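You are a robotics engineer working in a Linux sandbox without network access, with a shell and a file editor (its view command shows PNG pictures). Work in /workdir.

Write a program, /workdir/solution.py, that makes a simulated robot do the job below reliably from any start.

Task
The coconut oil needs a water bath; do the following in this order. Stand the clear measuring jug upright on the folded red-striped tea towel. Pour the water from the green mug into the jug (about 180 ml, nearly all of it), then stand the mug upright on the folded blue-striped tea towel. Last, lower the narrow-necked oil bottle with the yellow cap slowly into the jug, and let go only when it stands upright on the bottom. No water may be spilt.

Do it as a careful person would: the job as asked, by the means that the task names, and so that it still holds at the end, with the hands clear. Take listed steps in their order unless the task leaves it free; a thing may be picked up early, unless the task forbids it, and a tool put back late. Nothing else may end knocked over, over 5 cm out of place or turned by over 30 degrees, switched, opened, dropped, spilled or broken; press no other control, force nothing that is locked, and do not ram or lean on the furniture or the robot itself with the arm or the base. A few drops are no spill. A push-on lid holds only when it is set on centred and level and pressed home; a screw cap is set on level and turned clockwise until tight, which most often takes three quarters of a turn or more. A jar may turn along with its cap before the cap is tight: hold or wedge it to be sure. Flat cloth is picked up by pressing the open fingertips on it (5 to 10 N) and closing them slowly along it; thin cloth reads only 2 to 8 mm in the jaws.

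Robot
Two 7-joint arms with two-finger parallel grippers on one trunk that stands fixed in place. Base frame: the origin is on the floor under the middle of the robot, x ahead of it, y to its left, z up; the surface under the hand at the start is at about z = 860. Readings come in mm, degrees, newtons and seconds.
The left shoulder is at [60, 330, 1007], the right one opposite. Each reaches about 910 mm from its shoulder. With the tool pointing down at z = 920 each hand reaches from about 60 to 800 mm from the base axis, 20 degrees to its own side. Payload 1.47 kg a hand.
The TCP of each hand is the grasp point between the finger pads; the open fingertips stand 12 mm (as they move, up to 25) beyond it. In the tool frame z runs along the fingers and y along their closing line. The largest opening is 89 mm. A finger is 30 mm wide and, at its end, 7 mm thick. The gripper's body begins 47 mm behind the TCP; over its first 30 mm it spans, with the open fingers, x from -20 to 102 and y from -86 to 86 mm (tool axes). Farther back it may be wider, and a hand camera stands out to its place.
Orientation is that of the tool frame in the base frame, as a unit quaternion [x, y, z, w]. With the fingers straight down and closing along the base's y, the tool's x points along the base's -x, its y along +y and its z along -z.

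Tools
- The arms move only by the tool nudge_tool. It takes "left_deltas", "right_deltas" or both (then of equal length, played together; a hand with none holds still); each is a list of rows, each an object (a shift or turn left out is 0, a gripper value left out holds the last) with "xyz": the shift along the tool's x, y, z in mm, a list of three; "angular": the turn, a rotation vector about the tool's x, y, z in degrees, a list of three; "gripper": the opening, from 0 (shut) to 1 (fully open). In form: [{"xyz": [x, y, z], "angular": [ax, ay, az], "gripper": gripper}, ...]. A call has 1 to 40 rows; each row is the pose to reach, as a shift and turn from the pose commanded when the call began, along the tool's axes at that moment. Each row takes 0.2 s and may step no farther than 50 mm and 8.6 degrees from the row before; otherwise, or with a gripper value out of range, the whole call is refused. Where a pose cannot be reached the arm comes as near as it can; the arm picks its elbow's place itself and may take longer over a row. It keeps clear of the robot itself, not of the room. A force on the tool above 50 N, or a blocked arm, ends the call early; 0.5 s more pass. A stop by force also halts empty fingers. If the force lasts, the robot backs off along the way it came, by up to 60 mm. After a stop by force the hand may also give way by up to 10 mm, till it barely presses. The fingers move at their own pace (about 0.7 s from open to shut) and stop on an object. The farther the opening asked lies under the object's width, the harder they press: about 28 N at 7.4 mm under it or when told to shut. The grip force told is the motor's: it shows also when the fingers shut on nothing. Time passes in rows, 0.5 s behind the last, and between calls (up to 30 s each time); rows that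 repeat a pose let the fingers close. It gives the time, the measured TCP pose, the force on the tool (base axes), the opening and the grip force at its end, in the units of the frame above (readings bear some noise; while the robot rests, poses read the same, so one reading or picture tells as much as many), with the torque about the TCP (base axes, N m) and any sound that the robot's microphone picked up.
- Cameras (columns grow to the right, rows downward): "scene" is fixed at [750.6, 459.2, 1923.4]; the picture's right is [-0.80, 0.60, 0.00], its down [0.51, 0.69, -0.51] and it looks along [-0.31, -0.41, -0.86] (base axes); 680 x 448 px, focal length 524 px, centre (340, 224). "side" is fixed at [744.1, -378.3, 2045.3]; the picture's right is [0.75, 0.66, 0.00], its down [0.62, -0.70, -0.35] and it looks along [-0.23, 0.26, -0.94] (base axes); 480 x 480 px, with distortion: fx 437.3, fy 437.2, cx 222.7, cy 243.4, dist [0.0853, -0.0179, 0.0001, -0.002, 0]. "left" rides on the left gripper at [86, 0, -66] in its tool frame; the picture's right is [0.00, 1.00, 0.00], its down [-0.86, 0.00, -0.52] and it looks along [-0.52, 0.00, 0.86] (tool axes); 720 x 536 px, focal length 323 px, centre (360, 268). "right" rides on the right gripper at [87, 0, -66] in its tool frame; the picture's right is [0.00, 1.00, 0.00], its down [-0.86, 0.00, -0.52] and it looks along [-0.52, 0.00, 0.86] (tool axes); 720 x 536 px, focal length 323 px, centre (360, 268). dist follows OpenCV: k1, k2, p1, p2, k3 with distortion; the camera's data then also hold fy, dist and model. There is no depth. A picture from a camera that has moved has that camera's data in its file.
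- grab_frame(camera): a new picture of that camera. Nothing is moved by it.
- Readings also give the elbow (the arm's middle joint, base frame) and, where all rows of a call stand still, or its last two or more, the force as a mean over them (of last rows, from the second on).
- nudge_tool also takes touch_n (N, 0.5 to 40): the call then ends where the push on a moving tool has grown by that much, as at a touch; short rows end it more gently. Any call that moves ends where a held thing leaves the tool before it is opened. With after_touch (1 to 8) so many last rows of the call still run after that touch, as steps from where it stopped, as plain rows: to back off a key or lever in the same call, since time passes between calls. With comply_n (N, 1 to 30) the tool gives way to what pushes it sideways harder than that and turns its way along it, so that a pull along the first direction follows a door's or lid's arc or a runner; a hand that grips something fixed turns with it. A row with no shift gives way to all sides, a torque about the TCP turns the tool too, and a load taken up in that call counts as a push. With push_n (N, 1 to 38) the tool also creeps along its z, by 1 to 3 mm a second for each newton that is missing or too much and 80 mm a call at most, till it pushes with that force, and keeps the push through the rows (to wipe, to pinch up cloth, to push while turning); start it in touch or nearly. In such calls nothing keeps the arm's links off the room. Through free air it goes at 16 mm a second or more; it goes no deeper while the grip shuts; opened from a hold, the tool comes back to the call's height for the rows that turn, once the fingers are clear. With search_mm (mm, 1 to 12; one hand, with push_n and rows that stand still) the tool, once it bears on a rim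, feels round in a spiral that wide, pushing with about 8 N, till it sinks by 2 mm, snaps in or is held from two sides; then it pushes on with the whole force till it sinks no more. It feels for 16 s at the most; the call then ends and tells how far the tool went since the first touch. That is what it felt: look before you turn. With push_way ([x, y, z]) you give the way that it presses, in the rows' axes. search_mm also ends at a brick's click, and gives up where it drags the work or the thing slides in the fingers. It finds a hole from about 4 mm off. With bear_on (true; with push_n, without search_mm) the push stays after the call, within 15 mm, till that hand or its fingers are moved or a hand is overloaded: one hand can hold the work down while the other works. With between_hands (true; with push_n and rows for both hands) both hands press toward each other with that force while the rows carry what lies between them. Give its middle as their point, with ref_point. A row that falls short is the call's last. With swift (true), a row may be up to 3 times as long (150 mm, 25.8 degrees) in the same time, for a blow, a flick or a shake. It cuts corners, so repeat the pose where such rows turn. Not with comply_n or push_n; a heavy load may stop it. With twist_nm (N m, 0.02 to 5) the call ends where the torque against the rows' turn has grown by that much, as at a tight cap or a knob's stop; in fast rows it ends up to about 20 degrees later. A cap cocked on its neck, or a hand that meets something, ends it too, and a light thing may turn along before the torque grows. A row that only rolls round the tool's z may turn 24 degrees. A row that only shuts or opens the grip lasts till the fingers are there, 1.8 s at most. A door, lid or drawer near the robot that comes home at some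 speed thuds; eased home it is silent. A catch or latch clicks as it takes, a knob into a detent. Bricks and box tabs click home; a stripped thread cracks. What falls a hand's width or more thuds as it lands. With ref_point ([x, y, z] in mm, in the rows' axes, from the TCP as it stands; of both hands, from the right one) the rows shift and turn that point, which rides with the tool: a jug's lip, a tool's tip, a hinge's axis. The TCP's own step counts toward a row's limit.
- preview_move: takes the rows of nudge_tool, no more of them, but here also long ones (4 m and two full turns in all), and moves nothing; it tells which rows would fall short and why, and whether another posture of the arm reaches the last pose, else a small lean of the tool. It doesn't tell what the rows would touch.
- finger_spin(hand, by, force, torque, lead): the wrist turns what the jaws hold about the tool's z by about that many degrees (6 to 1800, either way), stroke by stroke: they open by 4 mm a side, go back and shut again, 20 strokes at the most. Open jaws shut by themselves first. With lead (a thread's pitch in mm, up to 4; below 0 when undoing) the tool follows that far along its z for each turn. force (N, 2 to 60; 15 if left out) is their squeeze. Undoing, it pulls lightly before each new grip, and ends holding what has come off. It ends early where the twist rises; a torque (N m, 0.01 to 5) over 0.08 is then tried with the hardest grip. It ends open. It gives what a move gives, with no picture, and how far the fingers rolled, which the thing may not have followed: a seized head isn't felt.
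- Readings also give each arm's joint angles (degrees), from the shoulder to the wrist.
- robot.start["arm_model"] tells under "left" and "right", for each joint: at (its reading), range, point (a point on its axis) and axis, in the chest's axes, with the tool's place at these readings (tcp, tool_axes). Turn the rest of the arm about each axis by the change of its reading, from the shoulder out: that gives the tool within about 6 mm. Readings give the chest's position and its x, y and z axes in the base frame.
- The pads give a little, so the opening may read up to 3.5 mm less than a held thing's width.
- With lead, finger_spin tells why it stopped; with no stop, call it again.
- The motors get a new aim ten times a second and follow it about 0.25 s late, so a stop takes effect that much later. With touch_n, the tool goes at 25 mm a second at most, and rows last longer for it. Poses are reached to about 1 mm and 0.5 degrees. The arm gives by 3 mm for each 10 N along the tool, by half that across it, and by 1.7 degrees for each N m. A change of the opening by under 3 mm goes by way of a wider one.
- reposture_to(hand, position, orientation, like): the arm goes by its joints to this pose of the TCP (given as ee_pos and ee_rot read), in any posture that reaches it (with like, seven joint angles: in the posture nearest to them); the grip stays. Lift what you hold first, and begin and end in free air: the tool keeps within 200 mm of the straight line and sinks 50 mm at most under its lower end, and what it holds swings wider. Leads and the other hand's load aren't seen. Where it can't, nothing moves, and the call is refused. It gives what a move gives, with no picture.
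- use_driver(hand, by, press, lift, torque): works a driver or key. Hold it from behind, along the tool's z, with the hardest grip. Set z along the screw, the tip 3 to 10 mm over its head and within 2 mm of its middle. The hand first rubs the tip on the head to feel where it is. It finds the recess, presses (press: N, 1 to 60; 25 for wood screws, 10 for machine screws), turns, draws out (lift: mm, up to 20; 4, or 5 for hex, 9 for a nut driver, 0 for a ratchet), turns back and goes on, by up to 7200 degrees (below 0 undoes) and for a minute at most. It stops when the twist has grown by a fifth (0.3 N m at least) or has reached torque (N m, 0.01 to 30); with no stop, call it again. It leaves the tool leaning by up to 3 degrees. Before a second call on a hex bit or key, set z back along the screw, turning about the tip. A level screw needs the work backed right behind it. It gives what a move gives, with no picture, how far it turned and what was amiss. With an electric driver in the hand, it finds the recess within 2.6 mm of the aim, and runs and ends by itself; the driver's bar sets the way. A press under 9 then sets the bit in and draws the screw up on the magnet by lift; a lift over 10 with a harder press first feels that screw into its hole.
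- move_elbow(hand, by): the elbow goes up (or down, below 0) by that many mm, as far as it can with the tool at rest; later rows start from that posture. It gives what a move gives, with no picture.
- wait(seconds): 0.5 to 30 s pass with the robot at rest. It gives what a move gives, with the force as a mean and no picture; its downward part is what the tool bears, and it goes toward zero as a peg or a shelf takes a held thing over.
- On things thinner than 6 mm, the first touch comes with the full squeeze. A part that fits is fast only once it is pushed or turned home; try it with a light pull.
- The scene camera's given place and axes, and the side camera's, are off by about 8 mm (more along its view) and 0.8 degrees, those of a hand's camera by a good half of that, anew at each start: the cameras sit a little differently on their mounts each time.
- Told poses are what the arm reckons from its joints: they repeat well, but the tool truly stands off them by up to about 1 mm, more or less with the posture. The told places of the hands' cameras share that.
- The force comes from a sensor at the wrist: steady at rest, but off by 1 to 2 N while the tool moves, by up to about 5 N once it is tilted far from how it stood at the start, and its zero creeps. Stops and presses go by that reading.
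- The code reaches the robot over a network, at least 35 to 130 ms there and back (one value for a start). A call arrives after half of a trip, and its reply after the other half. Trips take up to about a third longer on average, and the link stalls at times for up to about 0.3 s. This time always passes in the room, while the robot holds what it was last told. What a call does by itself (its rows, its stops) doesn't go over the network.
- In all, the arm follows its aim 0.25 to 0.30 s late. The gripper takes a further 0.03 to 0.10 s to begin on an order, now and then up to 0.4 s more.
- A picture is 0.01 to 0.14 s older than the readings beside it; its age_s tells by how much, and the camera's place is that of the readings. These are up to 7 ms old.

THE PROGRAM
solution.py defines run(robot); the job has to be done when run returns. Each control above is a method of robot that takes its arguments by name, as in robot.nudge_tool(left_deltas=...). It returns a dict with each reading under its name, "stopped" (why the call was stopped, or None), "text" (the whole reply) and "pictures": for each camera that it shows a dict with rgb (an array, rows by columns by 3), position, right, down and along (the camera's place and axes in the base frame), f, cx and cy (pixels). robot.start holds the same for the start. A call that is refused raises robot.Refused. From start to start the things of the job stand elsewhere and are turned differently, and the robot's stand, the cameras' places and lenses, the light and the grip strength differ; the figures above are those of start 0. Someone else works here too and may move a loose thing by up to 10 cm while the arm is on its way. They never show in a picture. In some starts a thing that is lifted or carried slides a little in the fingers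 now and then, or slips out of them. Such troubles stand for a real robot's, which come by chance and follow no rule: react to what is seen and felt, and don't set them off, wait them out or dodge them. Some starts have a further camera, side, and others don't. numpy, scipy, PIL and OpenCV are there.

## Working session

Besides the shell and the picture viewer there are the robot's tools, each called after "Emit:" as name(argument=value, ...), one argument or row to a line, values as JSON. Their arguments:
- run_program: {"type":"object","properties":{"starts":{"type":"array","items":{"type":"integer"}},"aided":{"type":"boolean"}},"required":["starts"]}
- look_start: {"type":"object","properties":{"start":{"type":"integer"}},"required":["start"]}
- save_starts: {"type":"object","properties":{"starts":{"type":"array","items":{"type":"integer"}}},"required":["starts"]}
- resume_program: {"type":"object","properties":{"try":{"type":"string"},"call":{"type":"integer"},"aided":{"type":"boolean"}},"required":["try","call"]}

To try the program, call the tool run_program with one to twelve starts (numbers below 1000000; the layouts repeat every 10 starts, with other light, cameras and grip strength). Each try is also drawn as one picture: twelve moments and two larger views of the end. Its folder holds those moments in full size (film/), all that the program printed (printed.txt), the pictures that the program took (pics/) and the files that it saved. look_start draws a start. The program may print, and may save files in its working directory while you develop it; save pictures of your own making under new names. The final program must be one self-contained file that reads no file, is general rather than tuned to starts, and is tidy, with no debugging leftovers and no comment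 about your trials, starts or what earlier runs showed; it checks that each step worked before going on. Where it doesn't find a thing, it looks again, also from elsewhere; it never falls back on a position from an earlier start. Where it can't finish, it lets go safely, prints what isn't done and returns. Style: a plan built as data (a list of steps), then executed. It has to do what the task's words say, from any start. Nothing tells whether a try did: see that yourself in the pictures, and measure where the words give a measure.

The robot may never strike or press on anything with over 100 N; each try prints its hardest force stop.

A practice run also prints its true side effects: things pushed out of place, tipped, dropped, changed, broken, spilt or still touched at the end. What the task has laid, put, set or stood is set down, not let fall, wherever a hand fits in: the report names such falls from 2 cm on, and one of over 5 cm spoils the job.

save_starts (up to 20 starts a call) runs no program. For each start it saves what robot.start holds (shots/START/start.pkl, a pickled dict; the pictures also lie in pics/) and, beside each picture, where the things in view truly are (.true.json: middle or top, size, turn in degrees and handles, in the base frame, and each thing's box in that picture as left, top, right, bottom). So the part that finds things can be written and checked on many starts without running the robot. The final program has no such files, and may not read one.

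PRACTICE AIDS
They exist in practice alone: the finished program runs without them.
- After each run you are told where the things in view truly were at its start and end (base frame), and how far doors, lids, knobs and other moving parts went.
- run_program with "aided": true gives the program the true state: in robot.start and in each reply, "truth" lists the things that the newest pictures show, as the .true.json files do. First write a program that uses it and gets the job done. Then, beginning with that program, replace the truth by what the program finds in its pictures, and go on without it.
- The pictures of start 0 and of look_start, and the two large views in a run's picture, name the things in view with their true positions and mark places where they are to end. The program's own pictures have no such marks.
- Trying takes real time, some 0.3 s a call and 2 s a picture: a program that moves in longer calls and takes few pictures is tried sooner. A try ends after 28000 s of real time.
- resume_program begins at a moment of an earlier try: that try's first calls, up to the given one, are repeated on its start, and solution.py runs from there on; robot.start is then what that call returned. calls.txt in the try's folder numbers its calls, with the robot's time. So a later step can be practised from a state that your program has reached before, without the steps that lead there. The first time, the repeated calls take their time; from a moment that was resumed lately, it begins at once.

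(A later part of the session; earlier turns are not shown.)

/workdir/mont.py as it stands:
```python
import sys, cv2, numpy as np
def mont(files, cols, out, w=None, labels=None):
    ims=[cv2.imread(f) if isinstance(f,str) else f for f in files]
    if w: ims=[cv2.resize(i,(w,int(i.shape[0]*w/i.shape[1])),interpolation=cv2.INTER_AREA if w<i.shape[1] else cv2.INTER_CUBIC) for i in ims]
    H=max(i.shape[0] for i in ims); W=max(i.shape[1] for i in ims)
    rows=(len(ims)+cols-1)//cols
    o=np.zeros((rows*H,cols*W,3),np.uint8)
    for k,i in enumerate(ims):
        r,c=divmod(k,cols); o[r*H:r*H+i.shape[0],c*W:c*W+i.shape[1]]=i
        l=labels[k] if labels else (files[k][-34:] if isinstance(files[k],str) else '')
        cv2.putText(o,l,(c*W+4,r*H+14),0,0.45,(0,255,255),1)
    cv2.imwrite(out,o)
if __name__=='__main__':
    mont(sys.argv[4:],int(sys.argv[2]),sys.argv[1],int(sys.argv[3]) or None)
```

View /workdir/viz/a.png

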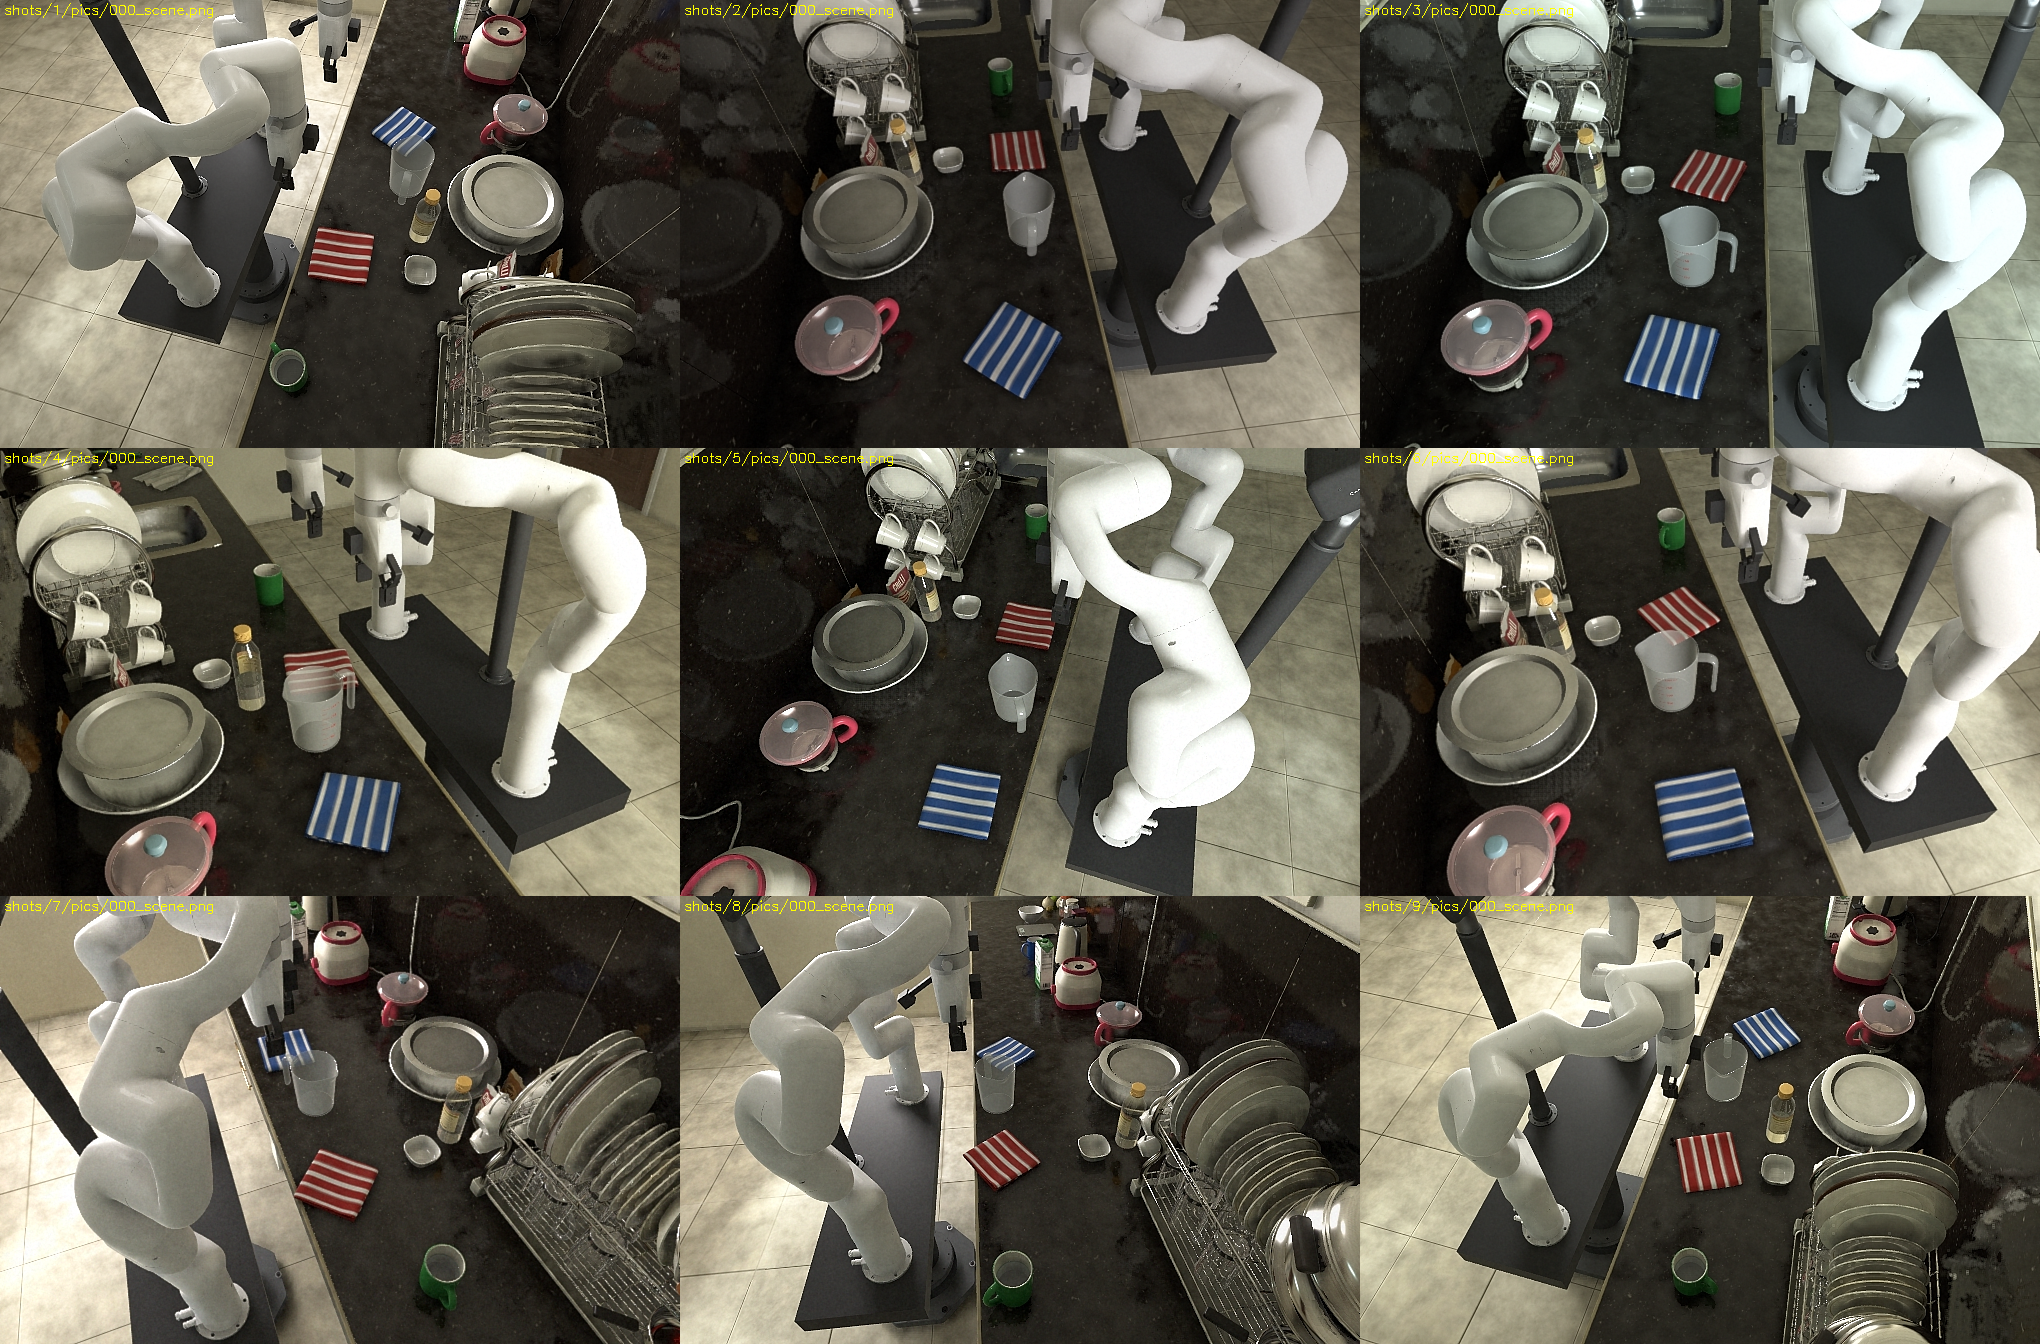

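View /workdir/viz/b.png

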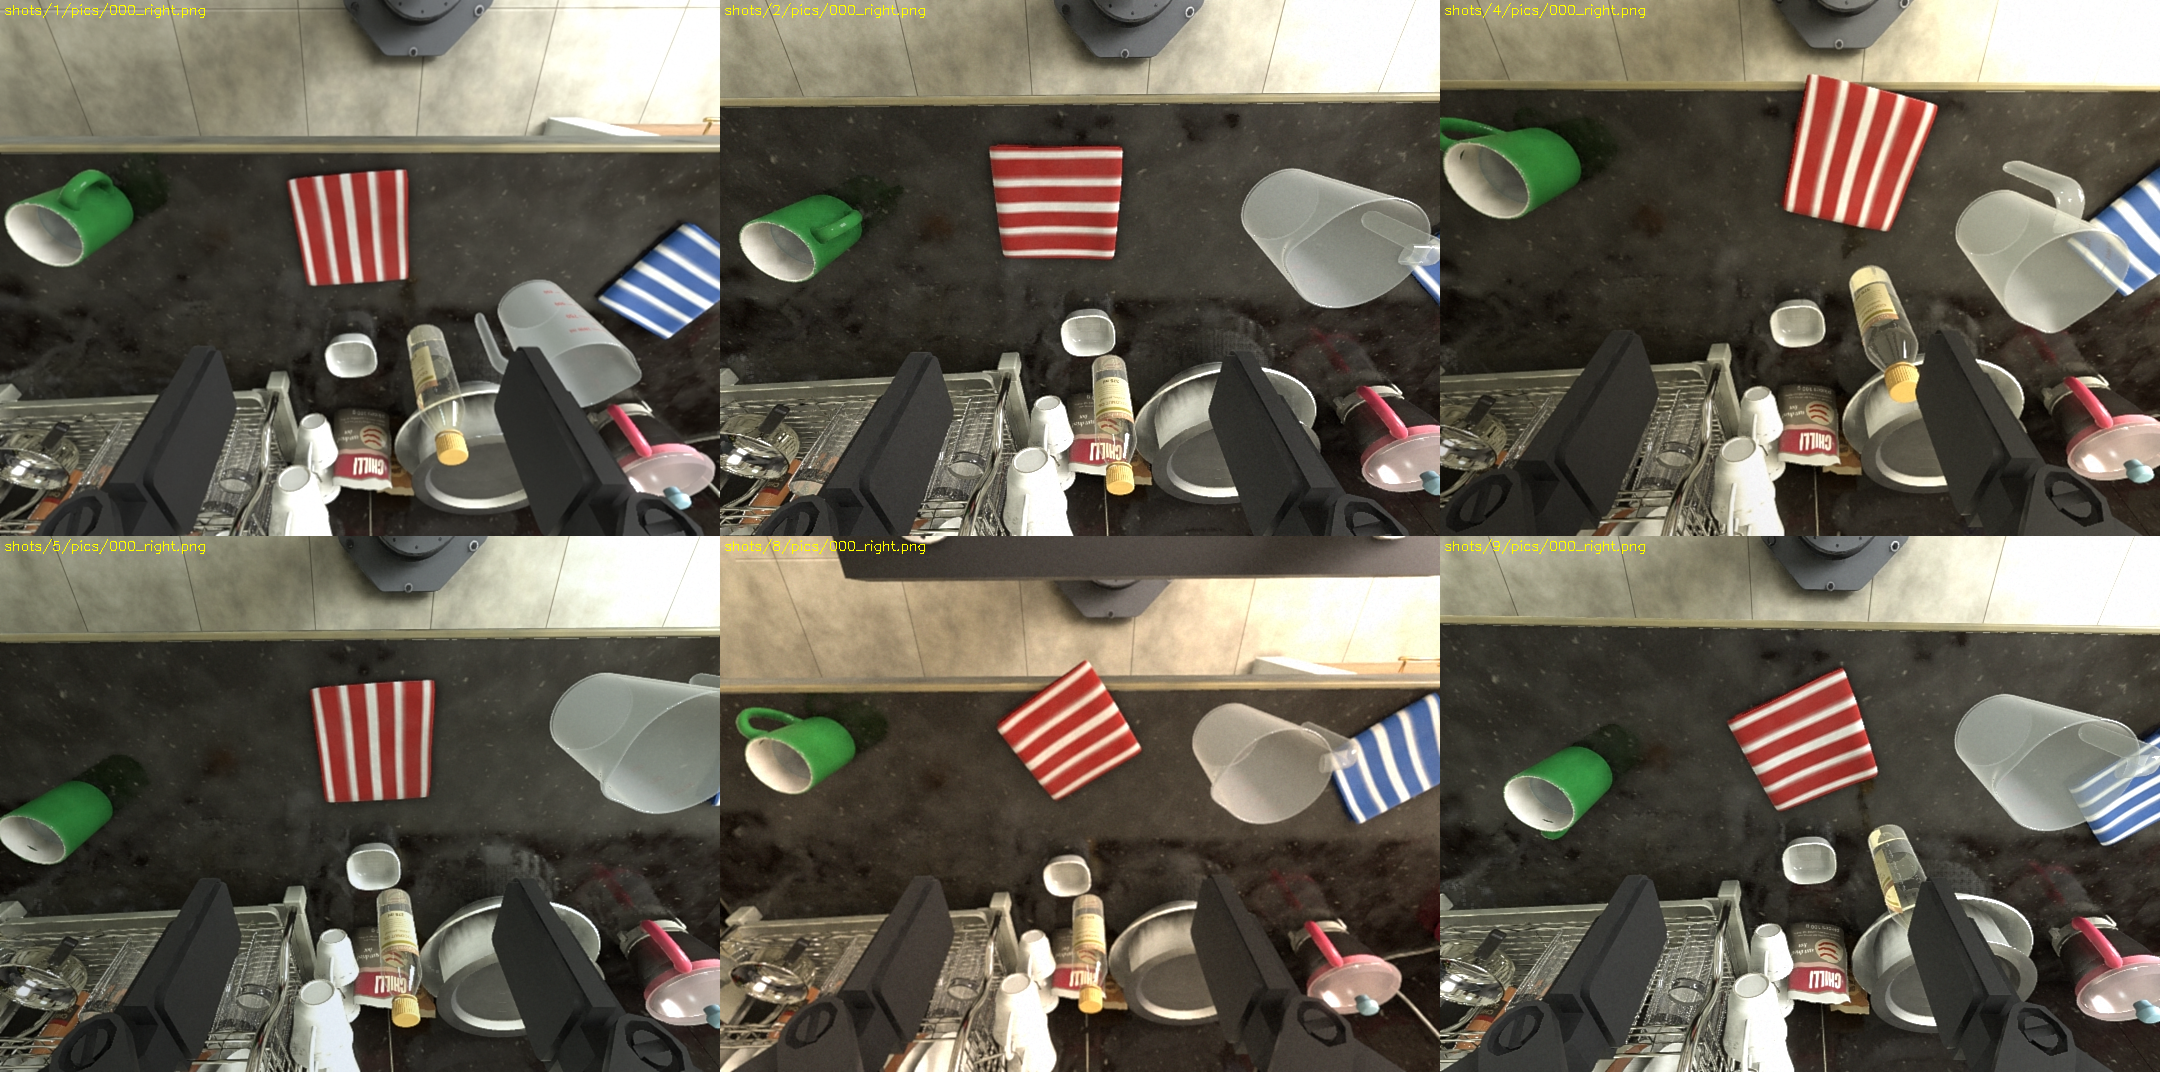

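```bash
cd /workdir; cat > solution.py <<'E'
import numpy as np, time, pickle, os, sys
from scipy.spatial.transform import Rotation as Rot
def show(r):
    print({k:(v if k!='pictures' else list(v)) for k,v in r.items() if k not in ('truth','arm_model')}); print()
def run(robot):
    print(sys.version, os.getcwd())
    t=time.time()
    r=robot.nudge_tool(right_deltas=[{'xyz':[0,-20*i,0]} for i in range(1,6)]); print(time.time()-t); show(r)
    t=time.time()
    r=robot.grab_frame(camera='right'); print(time.time()-t); show(r)
    t=time.time()
    r=robot.preview_move(right_deltas=[{'xyz':[-200,-200,200]},{'xyz':[-200,-200,200],'angular':[0,-60,0]},{'xyz':[-700,-200,200],'angular':[0,-60,0]},{'xyz':[-200,-200,200],'angular':[0,0,-120]}]); print(time.time()-t); show(r)
    r=robot.preview_move(right_deltas=[{'xyz':[-100,-100,100]}]); show(r)
    r=robot.wait(seconds=0.5); show(r)
    r=robot.nudge_tool(right_deltas=[{'gripper':0.5}]); print(r['text'])
    r=robot.nudge_tool(right_deltas=[{'xyz':[0,0,10]},{'xyz':[0,0,20]}],touch_n=4); print(r['text'])
    print(r.get('truth'))
E
```

```text
(no output)
```

Emit:
run_program(
  starts=[0],
  aided=true,
)

```text
start 0: the program ran to its end; ended at 6 s after 7 calls; force stops 0; side effects: none; picture: runs/002_start0/film.png
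truly, at the start (base frame, mm): measuring jug middle [462.0, 93.0, 932.0], turned 162.0 degrees; folded tea towel middle [390.0, -186.0, 868.0], turned -29.0 degrees; mug middle [536.0, -550.0, 907.0], turned -74.0 degrees; folded tea towel middle [513.0, 342.0, 868.0], turned 121.0 degrees; oil bottle middle [730.0, -147.0, 960.0], turned -86.0 degrees; jug top [476.0, 89.0, 864.0], turned 162.0 degrees
truly, at the end (base frame, mm): measuring jug middle [462.0, 93.0, 932.0], turned 162.0 degrees; folded tea towel middle [390.0, -186.0, 868.0], turned -29.0 degrees; mug middle [536.0, -550.0, 907.0], turned -74.0 degrees; folded tea towel middle [513.0, 342.0, 868.0], turned 121.0 degrees; oil bottle middle [730.0, -147.0, 960.0], turned -86.0 degrees; jug top [476.0, 89.0, 864.0], turned 162.0 degrees
, [0.0, 0.0, 1.0]], 'pictures': []}

time_s: 4.5
left_ee_pos: [376.8, 106.6, 1238.7]
left_ee_rot: [0.0, 1.0, 0.0, 0.0]
left_wrist_force: [-0.4, 0.0, 0.0]
left_mean force: [-0.52, -0.06, 0.04]
left_ft_torque: [-0.01, -0.06, 0.0]
left_width: 88.8
left_grip_force: 0.0
left_joint angles: [36.3, -8.1, -0.9, 79.8, -0.2, 108.3, -144.7]
left_elbow: [68.9, 324.2, 1303.9]
right_ee_pos: [292.3, -229.9, 1294.0]
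right_ee_rot: [-0.001, 1.0, -0.001, -0.002]
right_wrist_force: [-0.1, -0.1, 0.1]
right_mean force: [-0.13, -0.12, 0.18]
right_ft_torque: [0.02, -0.01, 0.0]
right_width: 44.5
right_grip_force: 0.1
right_joint angles: [41.0, -25.0, -9.4, 82.7, -4.7, 122.2, -150.1]
right_elbow: [7.9, -386.8, 1294.0]
right joints allow a turn about the tool's z of: [360.0, -30.0]
chest position: [-0.1, -0.0, 1007.1]
chest axes: [[1.0, 0.0, 0.0], [0.0, 1.0, 0.0], [0.0, 0.0, 1.0]]
time_s: 5.9
left_ee_pos: [376.8, 106.6, 1238.7]
left_ee_rot: [0.0, 1.0, 0.0, 0.0]
left_wrist_force: [-0.3, 0.0, 0.2]
left_ft_torque: [-0.01, -0.04, -0.01]
left_width: 88.8
left_grip_force: 0.2
left_joint angles: [36.3, -8.1, -0.9, 79.8, -0.2, 108.3, -144.7]
left_elbow: [68.9, 324.2, 1303.9]
right_ee_pos: [292.3, -230.0, 1273.6]
right_ee_rot: [-0.001, 1.0, -0.001, -0.002]
right_wrist_force: [-0.3, 0.1, -0.1]
right_ft_torque: [-0.01, -0.03, 0.0]
right_width: 44.5
right_grip_force: 0.1
right_joint angles: [40.9, -28.0, -9.2, 89.2, -4.9, 118.6, -149.6]
right_elbow: [-4.1, -396.1, 1289.9]
right joints allow a turn about the tool's z of: [360.0, -100.0]
chest position: [-0.1, -0.0, 1007.1]
chest axes: [[1.0, 0.0, 0.0], [0.0, 1.0, 0.0], [0.0, 0.0, 1.0]]
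[{'name': 'measuring jug', 'centre': [462.0, 93.0, 932.0], 'size': [173.0, 120.0, 145.0], 'yaw': 162.0, 'tilt': 0, 'foot_top_z': [860.0, 1005.0], 'handles': [[386.0, 118.0, 940.0]]}, {'name': 'folded tea towel', 'centre': [390.0, -186.0, 868.0], 'size': [158.0, 164.0, 17.0], 'yaw': -29.0, 'tilt': 0, 'foot_top_z': [859.0, 877.0]}, {'name': 'mug', 'centre': [536.0, -550.0, 907.0], 'size': [116.0, 78.0, 95.0], 'yaw': -74.0, 'tilt': 0, 'foot_top_z': [860.0, 955.0], 'handles': [[551.0, -602.0, 915.0]]}, {'name': 'folded tea towel', 'centre': [513.0, 342.0, 868.0], 'size': [158.0, 164.0, 17.0], 'yaw': 121.0, 'tilt': 0, 'foot_top_z': [859.0, 877.0]}, {'name': 'oil bottle', 'centre': [730.0, -147.0, 960.0], 'size': [60.0, 60.0, 201.0], 'yaw': -86.0, 'tilt': 0, 'foot_top_z': [860.0, 1061.0]}, {'name': 'jug', 'top': [476.0, 89.0, 864.0], 'size': [72.0, 72.0], 'yaw': 162.0}]
```

```bash
cd /workdir; ls -R runs/002_start0 | head -40; cat runs/002_start0/calls.txt; head -c 7000 runs/002_start0/printed.txt | cut -c1-1800
```

```text
runs/002_start0:
calls.txt
film
film.png
pics
printed.txt
solution.py

runs/002_start0/film:
00_0s.png
01_0s.png
02_0s.png
03_6s.png
04_6s.png
05_6s.png
06_6s.png
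07_6s.png
08_6s.png
09_6s.png
10_6s.png
11_6s.png

runs/002_start0/pics:
000_left.json
000_left.png
000_right.json
000_right.png
000_scene.json
000_scene.png
000_side.json
000_side.png
002_right.json
002_right.png
1 1.8 s nudge_tool
2 1.9 s grab_frame
3 2.0 s preview_move
4 2.1 s preview_move
5 3.2 s wait
6 4.5 s nudge_tool
7 5.9 s nudge_tool
3.13.15 (main, Aug  5 2026, 12:25:43) [GCC 15.3.0] /workdir/runs/002_start0
2.4313204288482666
{'stopped': None, 'text': "time_s: 1.8\nleft_ee_pos: [376.8, 106.6, 1238.7]\nleft_ee_rot: [0.0, 1.0, 0.0, 0.0]\nleft_wrist_force: [-0.5, -0.2, -0.1]\nleft_ft_torque: [0.03, -0.07, 0.01]\nleft_width: 88.8\nleft_grip_force: 0.0\nleft_joint angles: [36.3, -8.1, -0.9, 79.8, -0.2, 108.3, -144.7]\nleft_elbow: [68.9, 324.2, 1303.9]\nright_ee_pos: [292.2, -230.0, 1294.0]\nright_ee_rot: [-0.001, 1.0, 0.0, -0.002]\nright_wrist_force: [-0.5, -0.2, -0.2]\nright_ft_torque: [0.05, -0.06, 0.0]\nright_width: 88.8\nright_grip_force: 0.0\nright_joint angles: [41.0, -25.0, -9.4, 82.7, -4.6, 122.1, -150.1]\nright_elbow: [6.8, -387.0, 1294.1]\nright joints allow a turn about the tool's z of: [360.0, -30.0]\nchest position: [-0.1, -0.0, 1007.1]\nchest axes: [[1.0, 0.0, 0.0], [0.0, 1.0, 0.0], [0.0, 0.0, 1.0]]", 'time_s': 1.8, 'left_ee_pos': [376.8, 106.6, 1238.7], 'left_ee_rot': [0.0, 1.0, 0.0, 0.0], 'left_wrist_force': [-0.5, -0.2, -0.1], 'left_ft_torque': [0.03, -0.07, 0.01], 'left_width': 88.8, 'left_grip_force': 0.0, 'left_joint angles': [36.3, -8.1, -0.9, 79.8, -0.2, 108.3, -144.7], 'left_elbow': [68.9, 324.2, 1303.9], 'right_ee_pos': [292.2, -230.0, 1294.0], 'right_ee_rot': [-0.001, 1.0, 0.0, -0.002], 'right_wrist_force': [-0.5, -0.2, -0.2], 'right_ft_torque': [0.05, -0.06, 0.0], 'right_width': 88.8, 'right_grip_force': 0.0, 'right_joint angles': [41.0, -25.0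, -9.4, 82.7, -4.6, 122.1, -150.1], 'right_elbow': [6.8, -387.0, 1294.1], "right joints allow a turn about the tool's z of": [360.0, -30.0], 'chest position': [-0.1, -0.0, 1007.1], 'chest axes': [[1.0, 0.0, 0.0], [0.0, 1.0, 0.0], [0.0, 0.0, 1.0]], 'pictures': []}

1.4951388835906982
{'stopped': None, 'text': 'taken', 'taken': '', 'pictures': ['right']}

1.6269147396087646
{'stopped': None, 'text': 'right hand would fall short: row 3, 4 (row 3: joint 7 at its end (1 is at the shoulder); short by 57.0 mm and 0.0 degrees; another posture of the arm reaches the last pose)', 'right hand would fall short': 'row 3, 4 (row 3: joint 7 at its end (1 is at the shoulder); short by 57.0 mm and 0.0 degrees; another posture of the arm reaches the last pose)', 'pictures': []}

{'stopped': None, 'text': 'every row is in reach', 'every row is in reach': '', 'pictures': []}

{'stopped': None, 'text': 'time_s: 3.2\nleft_ee_pos: [376.8, 106.7, 1238.7]\nleft_ee_rot: [0.0, 1.0, 0.0, 0.0]\nleft_wrist_force: [-0.5, 0.0, 0.2]\nleft_mean force: [-0.5, -0.05, 0.0]\nleft_ft_torque: [-0.01, -0.07, -0.01]\nleft_width: 88.8\nleft_grip_force: 0.1\nleft_joint angles: [36.3, -8.1, -0.9, 79.8, -0.2, 108.3, -144.7]\nleft_elbow: [68.9, 324.2, 1303.9]\nright_ee_pos: [292.3, -229.9, 1294.0]\nright_ee_rot: [-0.001, 1.0, -0.001, -0.002]\nright_wrist_force: [-0.1, -0.2, 0.2]\nright_mean force: [-0.1, -0.18, 0.15]\nright_ft_torque: [0.05, -0.01, 0.01]\nright_width: 88.8\nright_grip_force: 0.1\nright_joint angles: [41.0, -25.0, -9.4, 82.6, -4.7, 122.2, -150.1]\nright_elbow: [7.9, -386.8, 1294.0]\nchest position: [-0.1, -0.0, 1007.1]\nchest axes: [[1.0, 0.0, 0.0], [0.0, 1.0, 0.0], [0.0, 0.0, 1.0]]', 'time_s': 3.2, 'left_ee_pos': [376.8, 106.7, 1238.7], 'left_ee_rot': [0.0, 1.0, 0.0, 0.0], 'left_wrist_force': [-0.5,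 0.0, 0.2], 'left_mean force': [-0.5, -0.05, 0.0], 'left_ft_torque': [-0.01, -0.07, -0.01], 'left_width': 88.8, 'left_grip_force': 0.1, 'left_joint angles': [36.3, -8.1, -0.9, 79.8, -0.2, 108.3, -144.7], 'left_elbow': [68.9, 324.2, 1303.9], 'right_ee_pos': [292.3, -229.9, 1294.0], 'right_ee_rot': [-0.001, 1.0, -0.001, -0.002], 'right_wrist_force': [-0.1, -0.2, 0.2], 'right_mean force': [-0.1, -0.18, 0.15], 'right_ft_torque': [0.05, -0.01, 0.01], 'right_width': 88.8, 'right_grip_force': 0.1, 'right_joint angles': [41.0, -25.0, -9.4, 82.6, -4.7, 122.2, -150.1], 'right_elbow': [7.9, -386.8, 1294.0], 'chest position': [-0.1, -0.0, 1007.1], 'chest axes': [[1.0, 0.0, 0.0], [0.0, 1.0, 0.0], [0.0, 0.0, 1.0]], 'pictures': []}

time_s: 4.5
left_ee_pos: [376.8, 106.6, 1238.7]
left_ee_rot: [0.0, 1.0, 0.0, 0.0]
left_wrist_force: [-0.4, 0.0, 0.0]
left_mean force: [-0.52, -0.06, 0.04]
left_ft_torque: [-0.01, -0.06, 0.0]
left_width: 88.8
left_grip_force: 0.0
left_joint angles: [36.3, -8.1, -0.9, 79.8, -0.2, 108.3, -144.7]
left_elbow: [68.9, 324.2, 1303.9]
right_ee_pos: [292.3, -229.9, 1294.0]
right_ee_rot: [-0.001, 1.0, -0.001, -0.002]
right_wrist_force: [-0.1, -0.1, 0.1]
right_mean force: [-0.13, -0.12, 0.18]
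right_ft_torque: [0.02, -0.01, 0.0]
right_width: 44.5
right_grip_force: 0.1
right_joint angles: [41.0, -25.0, -9.4, 82.7, -4.7, 122.2, -150.1]
right_elbow: [7.9, -386.8, 1294.0]
right joints allow a turn about the tool's z of: [360.0, -30.0]
chest position: [-0.1, -0.0, 1007.1]
chest axes: [[1.0, 0.0, 0.0], [0.0, 1.0, 0.0], [0.0, 0.0, 1.0]]
time_s: 5.9
left_ee_pos: [376.8, 106.6, 1238.7]
left_ee_rot: [0.0, 1.0, 0.0, 0.0]
left_wrist_force: [-0.3, 0.0, 0.2]
left_ft_torque: [-0.01, -0.04, -0.01]
left_width: 88.8
left_grip_force: 0.2
left_joint angles: [36.3, -8.1, -0.9, 79.8, -0.2, 108.3, -144.7]
left_elbow: [68.9, 324.2, 1303.9]
right_ee_pos: [292.3, -230.0, 1273.6]
right_ee_rot: [-0.001, 1.0, -0.001, -0.002]
right_wrist_force: [-0.3, 0.1, -0.1]
right_ft_torque: [-0.01, -0.03, 0.0]
right_width: 44.5
right_grip_force: 0.1
right_joint angles: [40.9, -28.0, -9.2, 89.2, -4.9, 118.6, -149.6]
right_elbow: [-4.1, -396.1, 1289.9]
right joints allow a turn about the tool's z of: [360.0, -100.0]
chest position: [-0.1, -0.0, 1007.1]
chest axes: [[1.0, 0.0, 0.0], [0.0, 1.0, 0.0], [0.0, 0.0, 1.0]]
[{'name': 'measuring jug', 'centre': [462.0, 93.0, 932.0], 'size': [173.0, 120.0, 145.0], 'yaw': 162.0, 'tilt': 0, 'foot_top_z': [860.0, 1005.0], 'handles': [[386.0, 118.0, 940.0]]}, {'name': 'folded tea towel', 'centre': [390.0, -186.0, 868.0], 'size': [158.0, 164.0, 17.0], 'yaw': -29.0, 'tilt': 0, 'foot_top_z': [859.0, 877.0]}, {'name': 'mug', 'centre': [536.0, -550.0, 907.0], 'size': [116.0, 78.0, 95.0], 'yaw': -74.0, 'tilt': 0, 'foot_top_z': [860.0, 955.0], 'handles': [[551.0, -602.0, 915.0]]}, {'name': 'folded tea towel', 'centre': [513.0, 342.0, 868.0], 'size': [158.0, 164.0, 17.0], 'yaw': 121.0, 'tilt': 0, 'foot_top_z': [859.0, 877.0]}, {'name': 'oil bottle', 'centre': [730.0, -147.0,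 960.0], 'size': [60.0, 60.0, 201.0], 'yaw': -86.0, 'tilt': 0, 'foot_top_z': [860.0, 1061.0]}, {'name': 'jug', 'top': [476.0, 89.0, 864.0], 'size': [72.0, 72.0], 'yaw': 162.0}]
```

```bash
cd /workdir; mkdir -p dev; cat > dev/basic.py <<'E'
import numpy as np, pickle
from scipy.spatial.transform import Rotation as Rot
def pose(p, R):
    T=np.eye(4); T[:3,:3]=R; T[:3,3]=p; return T
def tool(az, pitch=90, flip=False):
    """az: heading; pitch below horizontal; camera on the near/lower side unless flip."""
    a,p=np.radians([az,pitch])
    z=np.array([np.cos(a)*np.cos(p),np.sin(a)*np.cos(p),-np.sin(p)])
    y=np.array([-np.sin(a),np.cos(a),0.])*(-1 if flip else 1)
    return np.column_stack([np.cross(y,z),y,z])
class R:
    def __init__(s,robot):
        s.r=robot; s.s=dict(robot.start); s.shots=[]
    def up(s,r):
        s.s.update({k:v for k,v in r.items() if k!='pictures'}); return r
    def T(s,h): return pose(s.s[h+'_ee_pos'],Rot.from_quat(s.s[h+'_ee_rot']).as_matrix())
    def rows(s,h,Ts,step=40,turn=7):
        out=[];A=s.T(h)
        for B in Ts:
            rv=Rot.from_matrix(A[:3,:3].T@B[:3,:3]).as_rotvec()
            n=max(1,int(np.ceil(max(np.linalg.norm(B[:3,3]-A[:3,3])/step,np.degrees(np.linalg.norm(rv))/turn))))
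            for i in range(1,n+1):
                out.append(pose(A[:3,3]+(B[:3,3]-A[:3,3])*i/n,A[:3,:3]@Rot.from_rotvec(rv*i/n).as_matrix()))
            A=B
        return out
    def go(s,h,*Ts,step=40,turn=7,grip=None,**kw):
        P=s.rows(h,Ts,step,turn)
        for k in range(0,len(P),40):
            Ti=np.linalg.inv(s.T(h)); rows=[]
            for B in P[k:k+40]:
                D=Ti@B
                rows.append({'xyz':D[:3,3].tolist(),'angular':Rot.from_matrix(D[:3,:3]).as_rotvec(degrees=True).tolist()})
                if grip is not None: rows[-1]['gripper']=grip
            r=s.up(s.r.nudge_tool(**{h+'_deltas':rows},**kw))
            if r['stopped']: print('STOP',r['stopped']); break
        e=np.linalg.inv(Ts[-1])@s.T(h)
        print(h,'at',s.s[h+'_ee_pos'],'err',np.round(e[:3,3],1),round(np.degrees(Rot.from_matrix(e[:3,:3]).magnitude()),1),'q',s.s[h+'_joint angles'],'F',s.s[h+'_wrist_force'],'w',s.s[h+'_width'],'t',s.s['time_s'])
        return r
    def grip(s,h,g):
        r=s.up(s.r.nudge_tool(**{h+'_deltas':[{'gripper':g}]})); print('grip',s.s[h+'_width'],s.s[h+'_grip_force'],s.s[h+'_wrist_force'],r['stopped']); return r
    def wait(s,h,t=0.5):
        r=s.up(s.r.wait(seconds=t)); print('wait',s.s[h+'_mean force'],s.s[h+'_ft_torque'],s.s[h+'_width'],s.s[h+'_ee_pos'],[(k,v) for k,v in r.items() if 'sound' in k]); return r
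    def snap(s,c,tag=''):
        r=s.r.grab_frame(camera=c); p=dict(r['pictures'][c]); p['tag']=tag; p['cam']=c; p['truth']=r.get('truth')
        p['T']={h:s.T(h) for h in('left','right')}; p['width']={h:s.s[h+'_width'] for h in('left','right')}
        s.shots.append(p); return p
    def save(s): pickle.dump(s.shots,open('shots.pkl','wb'))
def things(robot):
    t=robot.start['truth']; o={}
    for x in t:
        n=x['name']
        if n=='folded tea towel': n='red' if x['centre'][1]<100 else 'blue'
        o[n]=x
    m=o['mug']; a=np.radians(m['yaw']); o['m']=np.array(m['centre'][:2])-19*np.array([np.cos(a),np.sin(a)])
    o['j']=np.array(o['jug']['top'][:2]); o['b']=np.array(o['oil bottle']['centre'][:2])
    return o
E
cat > solution.py <<'E'
import sys; sys.path.insert(0,'/workdir/dev')
from basic import *
def run(robot):
    r=R(robot); o=things(robot); j,m,b=o['j'],o['m'],o['b']
    for c in ('left','right'): r.snap(c,'start')
    r.go('right',pose([300,-400,1250],tool(-20)))
    r.snap('left','l0')
    r.go('left',pose([*j,1120],tool(-30))); r.snap('left','jug top')
    r.go('left',pose([j[0]+30,j[1],1120],tool(-80))); r.snap('left','jug top2')
    r.go('left',pose([j[0]-110,j[1]+30,1030],tool(-15,50))); r.snap('left','jug side')
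    r.go('left',pose([j[0]-110,j[1]+30,1200],tool(-15,70)),pose([350,330,1250],tool(0))); r.snap('left','blue')
    r.go('right',pose([*m,1100],tool(-20))); r.snap('right','mug top')
    r.go('right',pose([*m,1020],tool(20))); r.snap('right','mug top2')
    r.go('right',pose([m[0]-70,m[1],990],tool(0,50))); r.snap('right','mug side')
    r.go('right',pose([m[0]-70,m[1],1200],tool(0,70)),pose([b[0]-150,b[1],1200],tool(15,80))); r.snap('right','bottle')
    r.go('right',pose([b[0]-100,b[1]-20,1100],tool(15,50))); r.snap('right','bottle side')
    r.snap('scene');r.snap('side')
    r.save()
E
```

```text
(no output)
```

Emit:
run_program(
  starts=[2],
  aided=true,
)

```text
start 2: the program ran to its end; ended at 25 s after 24 calls; force stops 0; side effects: none; picture: runs/003_start2/film.png
truly, at the start (base frame, mm): measuring jug middle [429.0, 136.0, 932.0], turned 88.0 degrees; folded tea towel middle [425.0, -177.0, 868.0], turned 179.0 degrees; mug middle [439.0, -470.0, 907.0], turned 109.0 degrees; folded tea towel middle [498.0, 428.0, 868.0], turned -39.0 degrees; oil bottle middle [730.0, -97.0, 960.0], turned -86.0 degrees; jug top [428.0, 121.0, 864.0], turned 88.0 degrees; oil bottle cap middle [730.0, -97.0, 1055.0], turned -86.0 degrees; tea cup middle [737.0, -212.0, 1068.0], turned -176.0 degrees; small dip bowl middle [625.0, -136.0, 879.0], turned -84.0 degrees
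truly, at the end (base frame, mm): measuring jug middle [429.0, 136.0, 932.0], turned 88.0 degrees; folded tea towel middle [425.0, -177.0, 868.0], turned 179.0 degrees; mug middle [439.0, -470.0, 907.0], turned 109.0 degrees; folded tea towel middle [498.0, 428.0, 868.0], turned -39.0 degrees; oil bottle middle [730.0, -97.0, 960.0], turned -86.0 degrees; jug top [428.0, 121.0, 864.0], turned 88.0 degrees; oil bottle cap middle [730.0, -97.0, 1055.0], turned -86.0 degrees; tea cup middle [737.0, -212.0, 1068.0], turned -176.0 degrees; tea cup middle [748.0, -199.0, 968.0], turned -176.0 degrees; small dip bowl middle [625.0, -136.0, 879.0], turned -84.0 degrees; tea cup middle [850.0, -203.0, 1071.0], turned -176.0 degrees; juice glass middle [758.0, -312.0, 977.0], turned -86.0 degrees; chilli packet middle [829.0, -118.0, 929.0], turned -96.0 degrees; dinner plate middle [824.0, -292.0, 1195.0], turned -38.0 degrees; tea cup middle [860.0, -198.0, 969.0], turned -176.0 degrees; dinner plate middle [825.0, -313.0, 1195.0], turned -44.0 degrees
right at [300.1, -400.5, 1250.0] err [-0.3 -0.4  0. ] 0.4 q [50.8, -42.2, -28.2, 94.9, -21.6, 121.6, -142.8] F [-0.1, 0.0, 0.0] w 88.7 t 2.2
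left at [428.3, 121.0, 1120.3] err [-0.3  0.2 -0.3] 0.1 q [63.5, -11.5, -29.6, 102.2, -5.6, 87.8, -175.5] F [0.0, 0.1, 0.2] w 88.7 t 3.8
left at [456.2, 120.0, 1118.3] err [-0.7 -1.9  1.7] 1.5 q [172.6, -88.8, -27.4, 89.1, -88.5, 152.1, -175.2] F [0.1, 0.3, 0.4] w 88.7 t 6.1
left at [318.7, 153.1, 1030.6] err [-0.5  2.2 -0.4] 0.8 q [133.4, -99.2, -31.5, 159.2, -81.2, 121.1, -96.7] F [-0.1, -0.1, 0.0] w 88.7 t 9.0
left at [350.3, 330.0, 1250.6] err [-0.3  0.  -0.6] 0.5 q [131.2, -65.6, -23.7, 82.4, -50.5, 151.5, -106.3] F [0.0, -0.6, 0.1] w 88.7 t 11.6
right at [444.7, -488.3, 1099.5] err [ 0.3 -0.5  0.5] 0.3 q [63.0, -36.8, -60.5, 105.6, -31.8, 94.2, -154.3] F [0.1, 0.1, 0.1] w 88.7 t 13.5
right at [445.9, -488.4, 1020.0] err [-0.5 -0.7  0. ] 0.3 q [79.2, -67.5, -61.1, 115.2, -56.5, 103.8, -175.2] F [-0.2, -0.3, -0.3] w 88.7 t 15.5
right at [374.9, -487.9, 990.6] err [-0.2  0.1 -0.6] 0.4 q [36.7, -103.2, -57.9, 159.9, -75.5, 74.8, -163.1] F [0.0, -0.2, 0.1] w 88.7 t 17.6
right at [580.8, -98.9, 1199.9] err [-0.3 -2.   0.1] 0.5 q [164.9, -30.0, -110.1, 56.2, -34.6, 100.7, -154.9] F [-0.1, -0.2, -0.1] w 88.7 t 22.6
right at [629.9, -115.6, 1099.3] err [0.2 1.4 0.7] 0.2 q [110.3, -12.7, -84.4, 112.0, -32.5, 32.4, -151.7] F [0.1, -0.4, -0.1] w 88.7 t 25.1
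```

```bash
cd /workdir; ls runs/003_start2/pics/*.png; P=runs/003_start2/pics; python3 - <<'E'
import pickle,cv2
from mont import mont
S=pickle.load(open('runs/003_start2/shots.pkl','rb'))
sel=[s for s in S if s['tag'] in('jug top','jug side','mug top2','mug side','bottle','bottle side')]
mont([s['rgb'][...,::-1].copy() for s in sel],3,'viz/a.png',labels=[s['tag'] for s in sel])
E
```

```text
runs/003_start2/pics/000_left.png
runs/003_start2/pics/000_right.png
runs/003_start2/pics/000_scene.png
runs/003_start2/pics/000_side.png
runs/003_start2/pics/001_left.png
runs/003_start2/pics/002_right.png
runs/003_start2/pics/004_left.png
runs/003_start2/pics/006_left.png
runs/003_start2/pics/009_left.png
runs/003_start2/pics/011_left.png
runs/003_start2/pics/014_left.png
runs/003_start2/pics/016_right.png
runs/003_start2/pics/018_right.png
runs/003_start2/pics/021_right.png
runs/003_start2/pics/024_right.png
runs/003_start2/pics/026_right.png
runs/003_start2/pics/027_scene.png
runs/003_start2/pics/028_side.png
```

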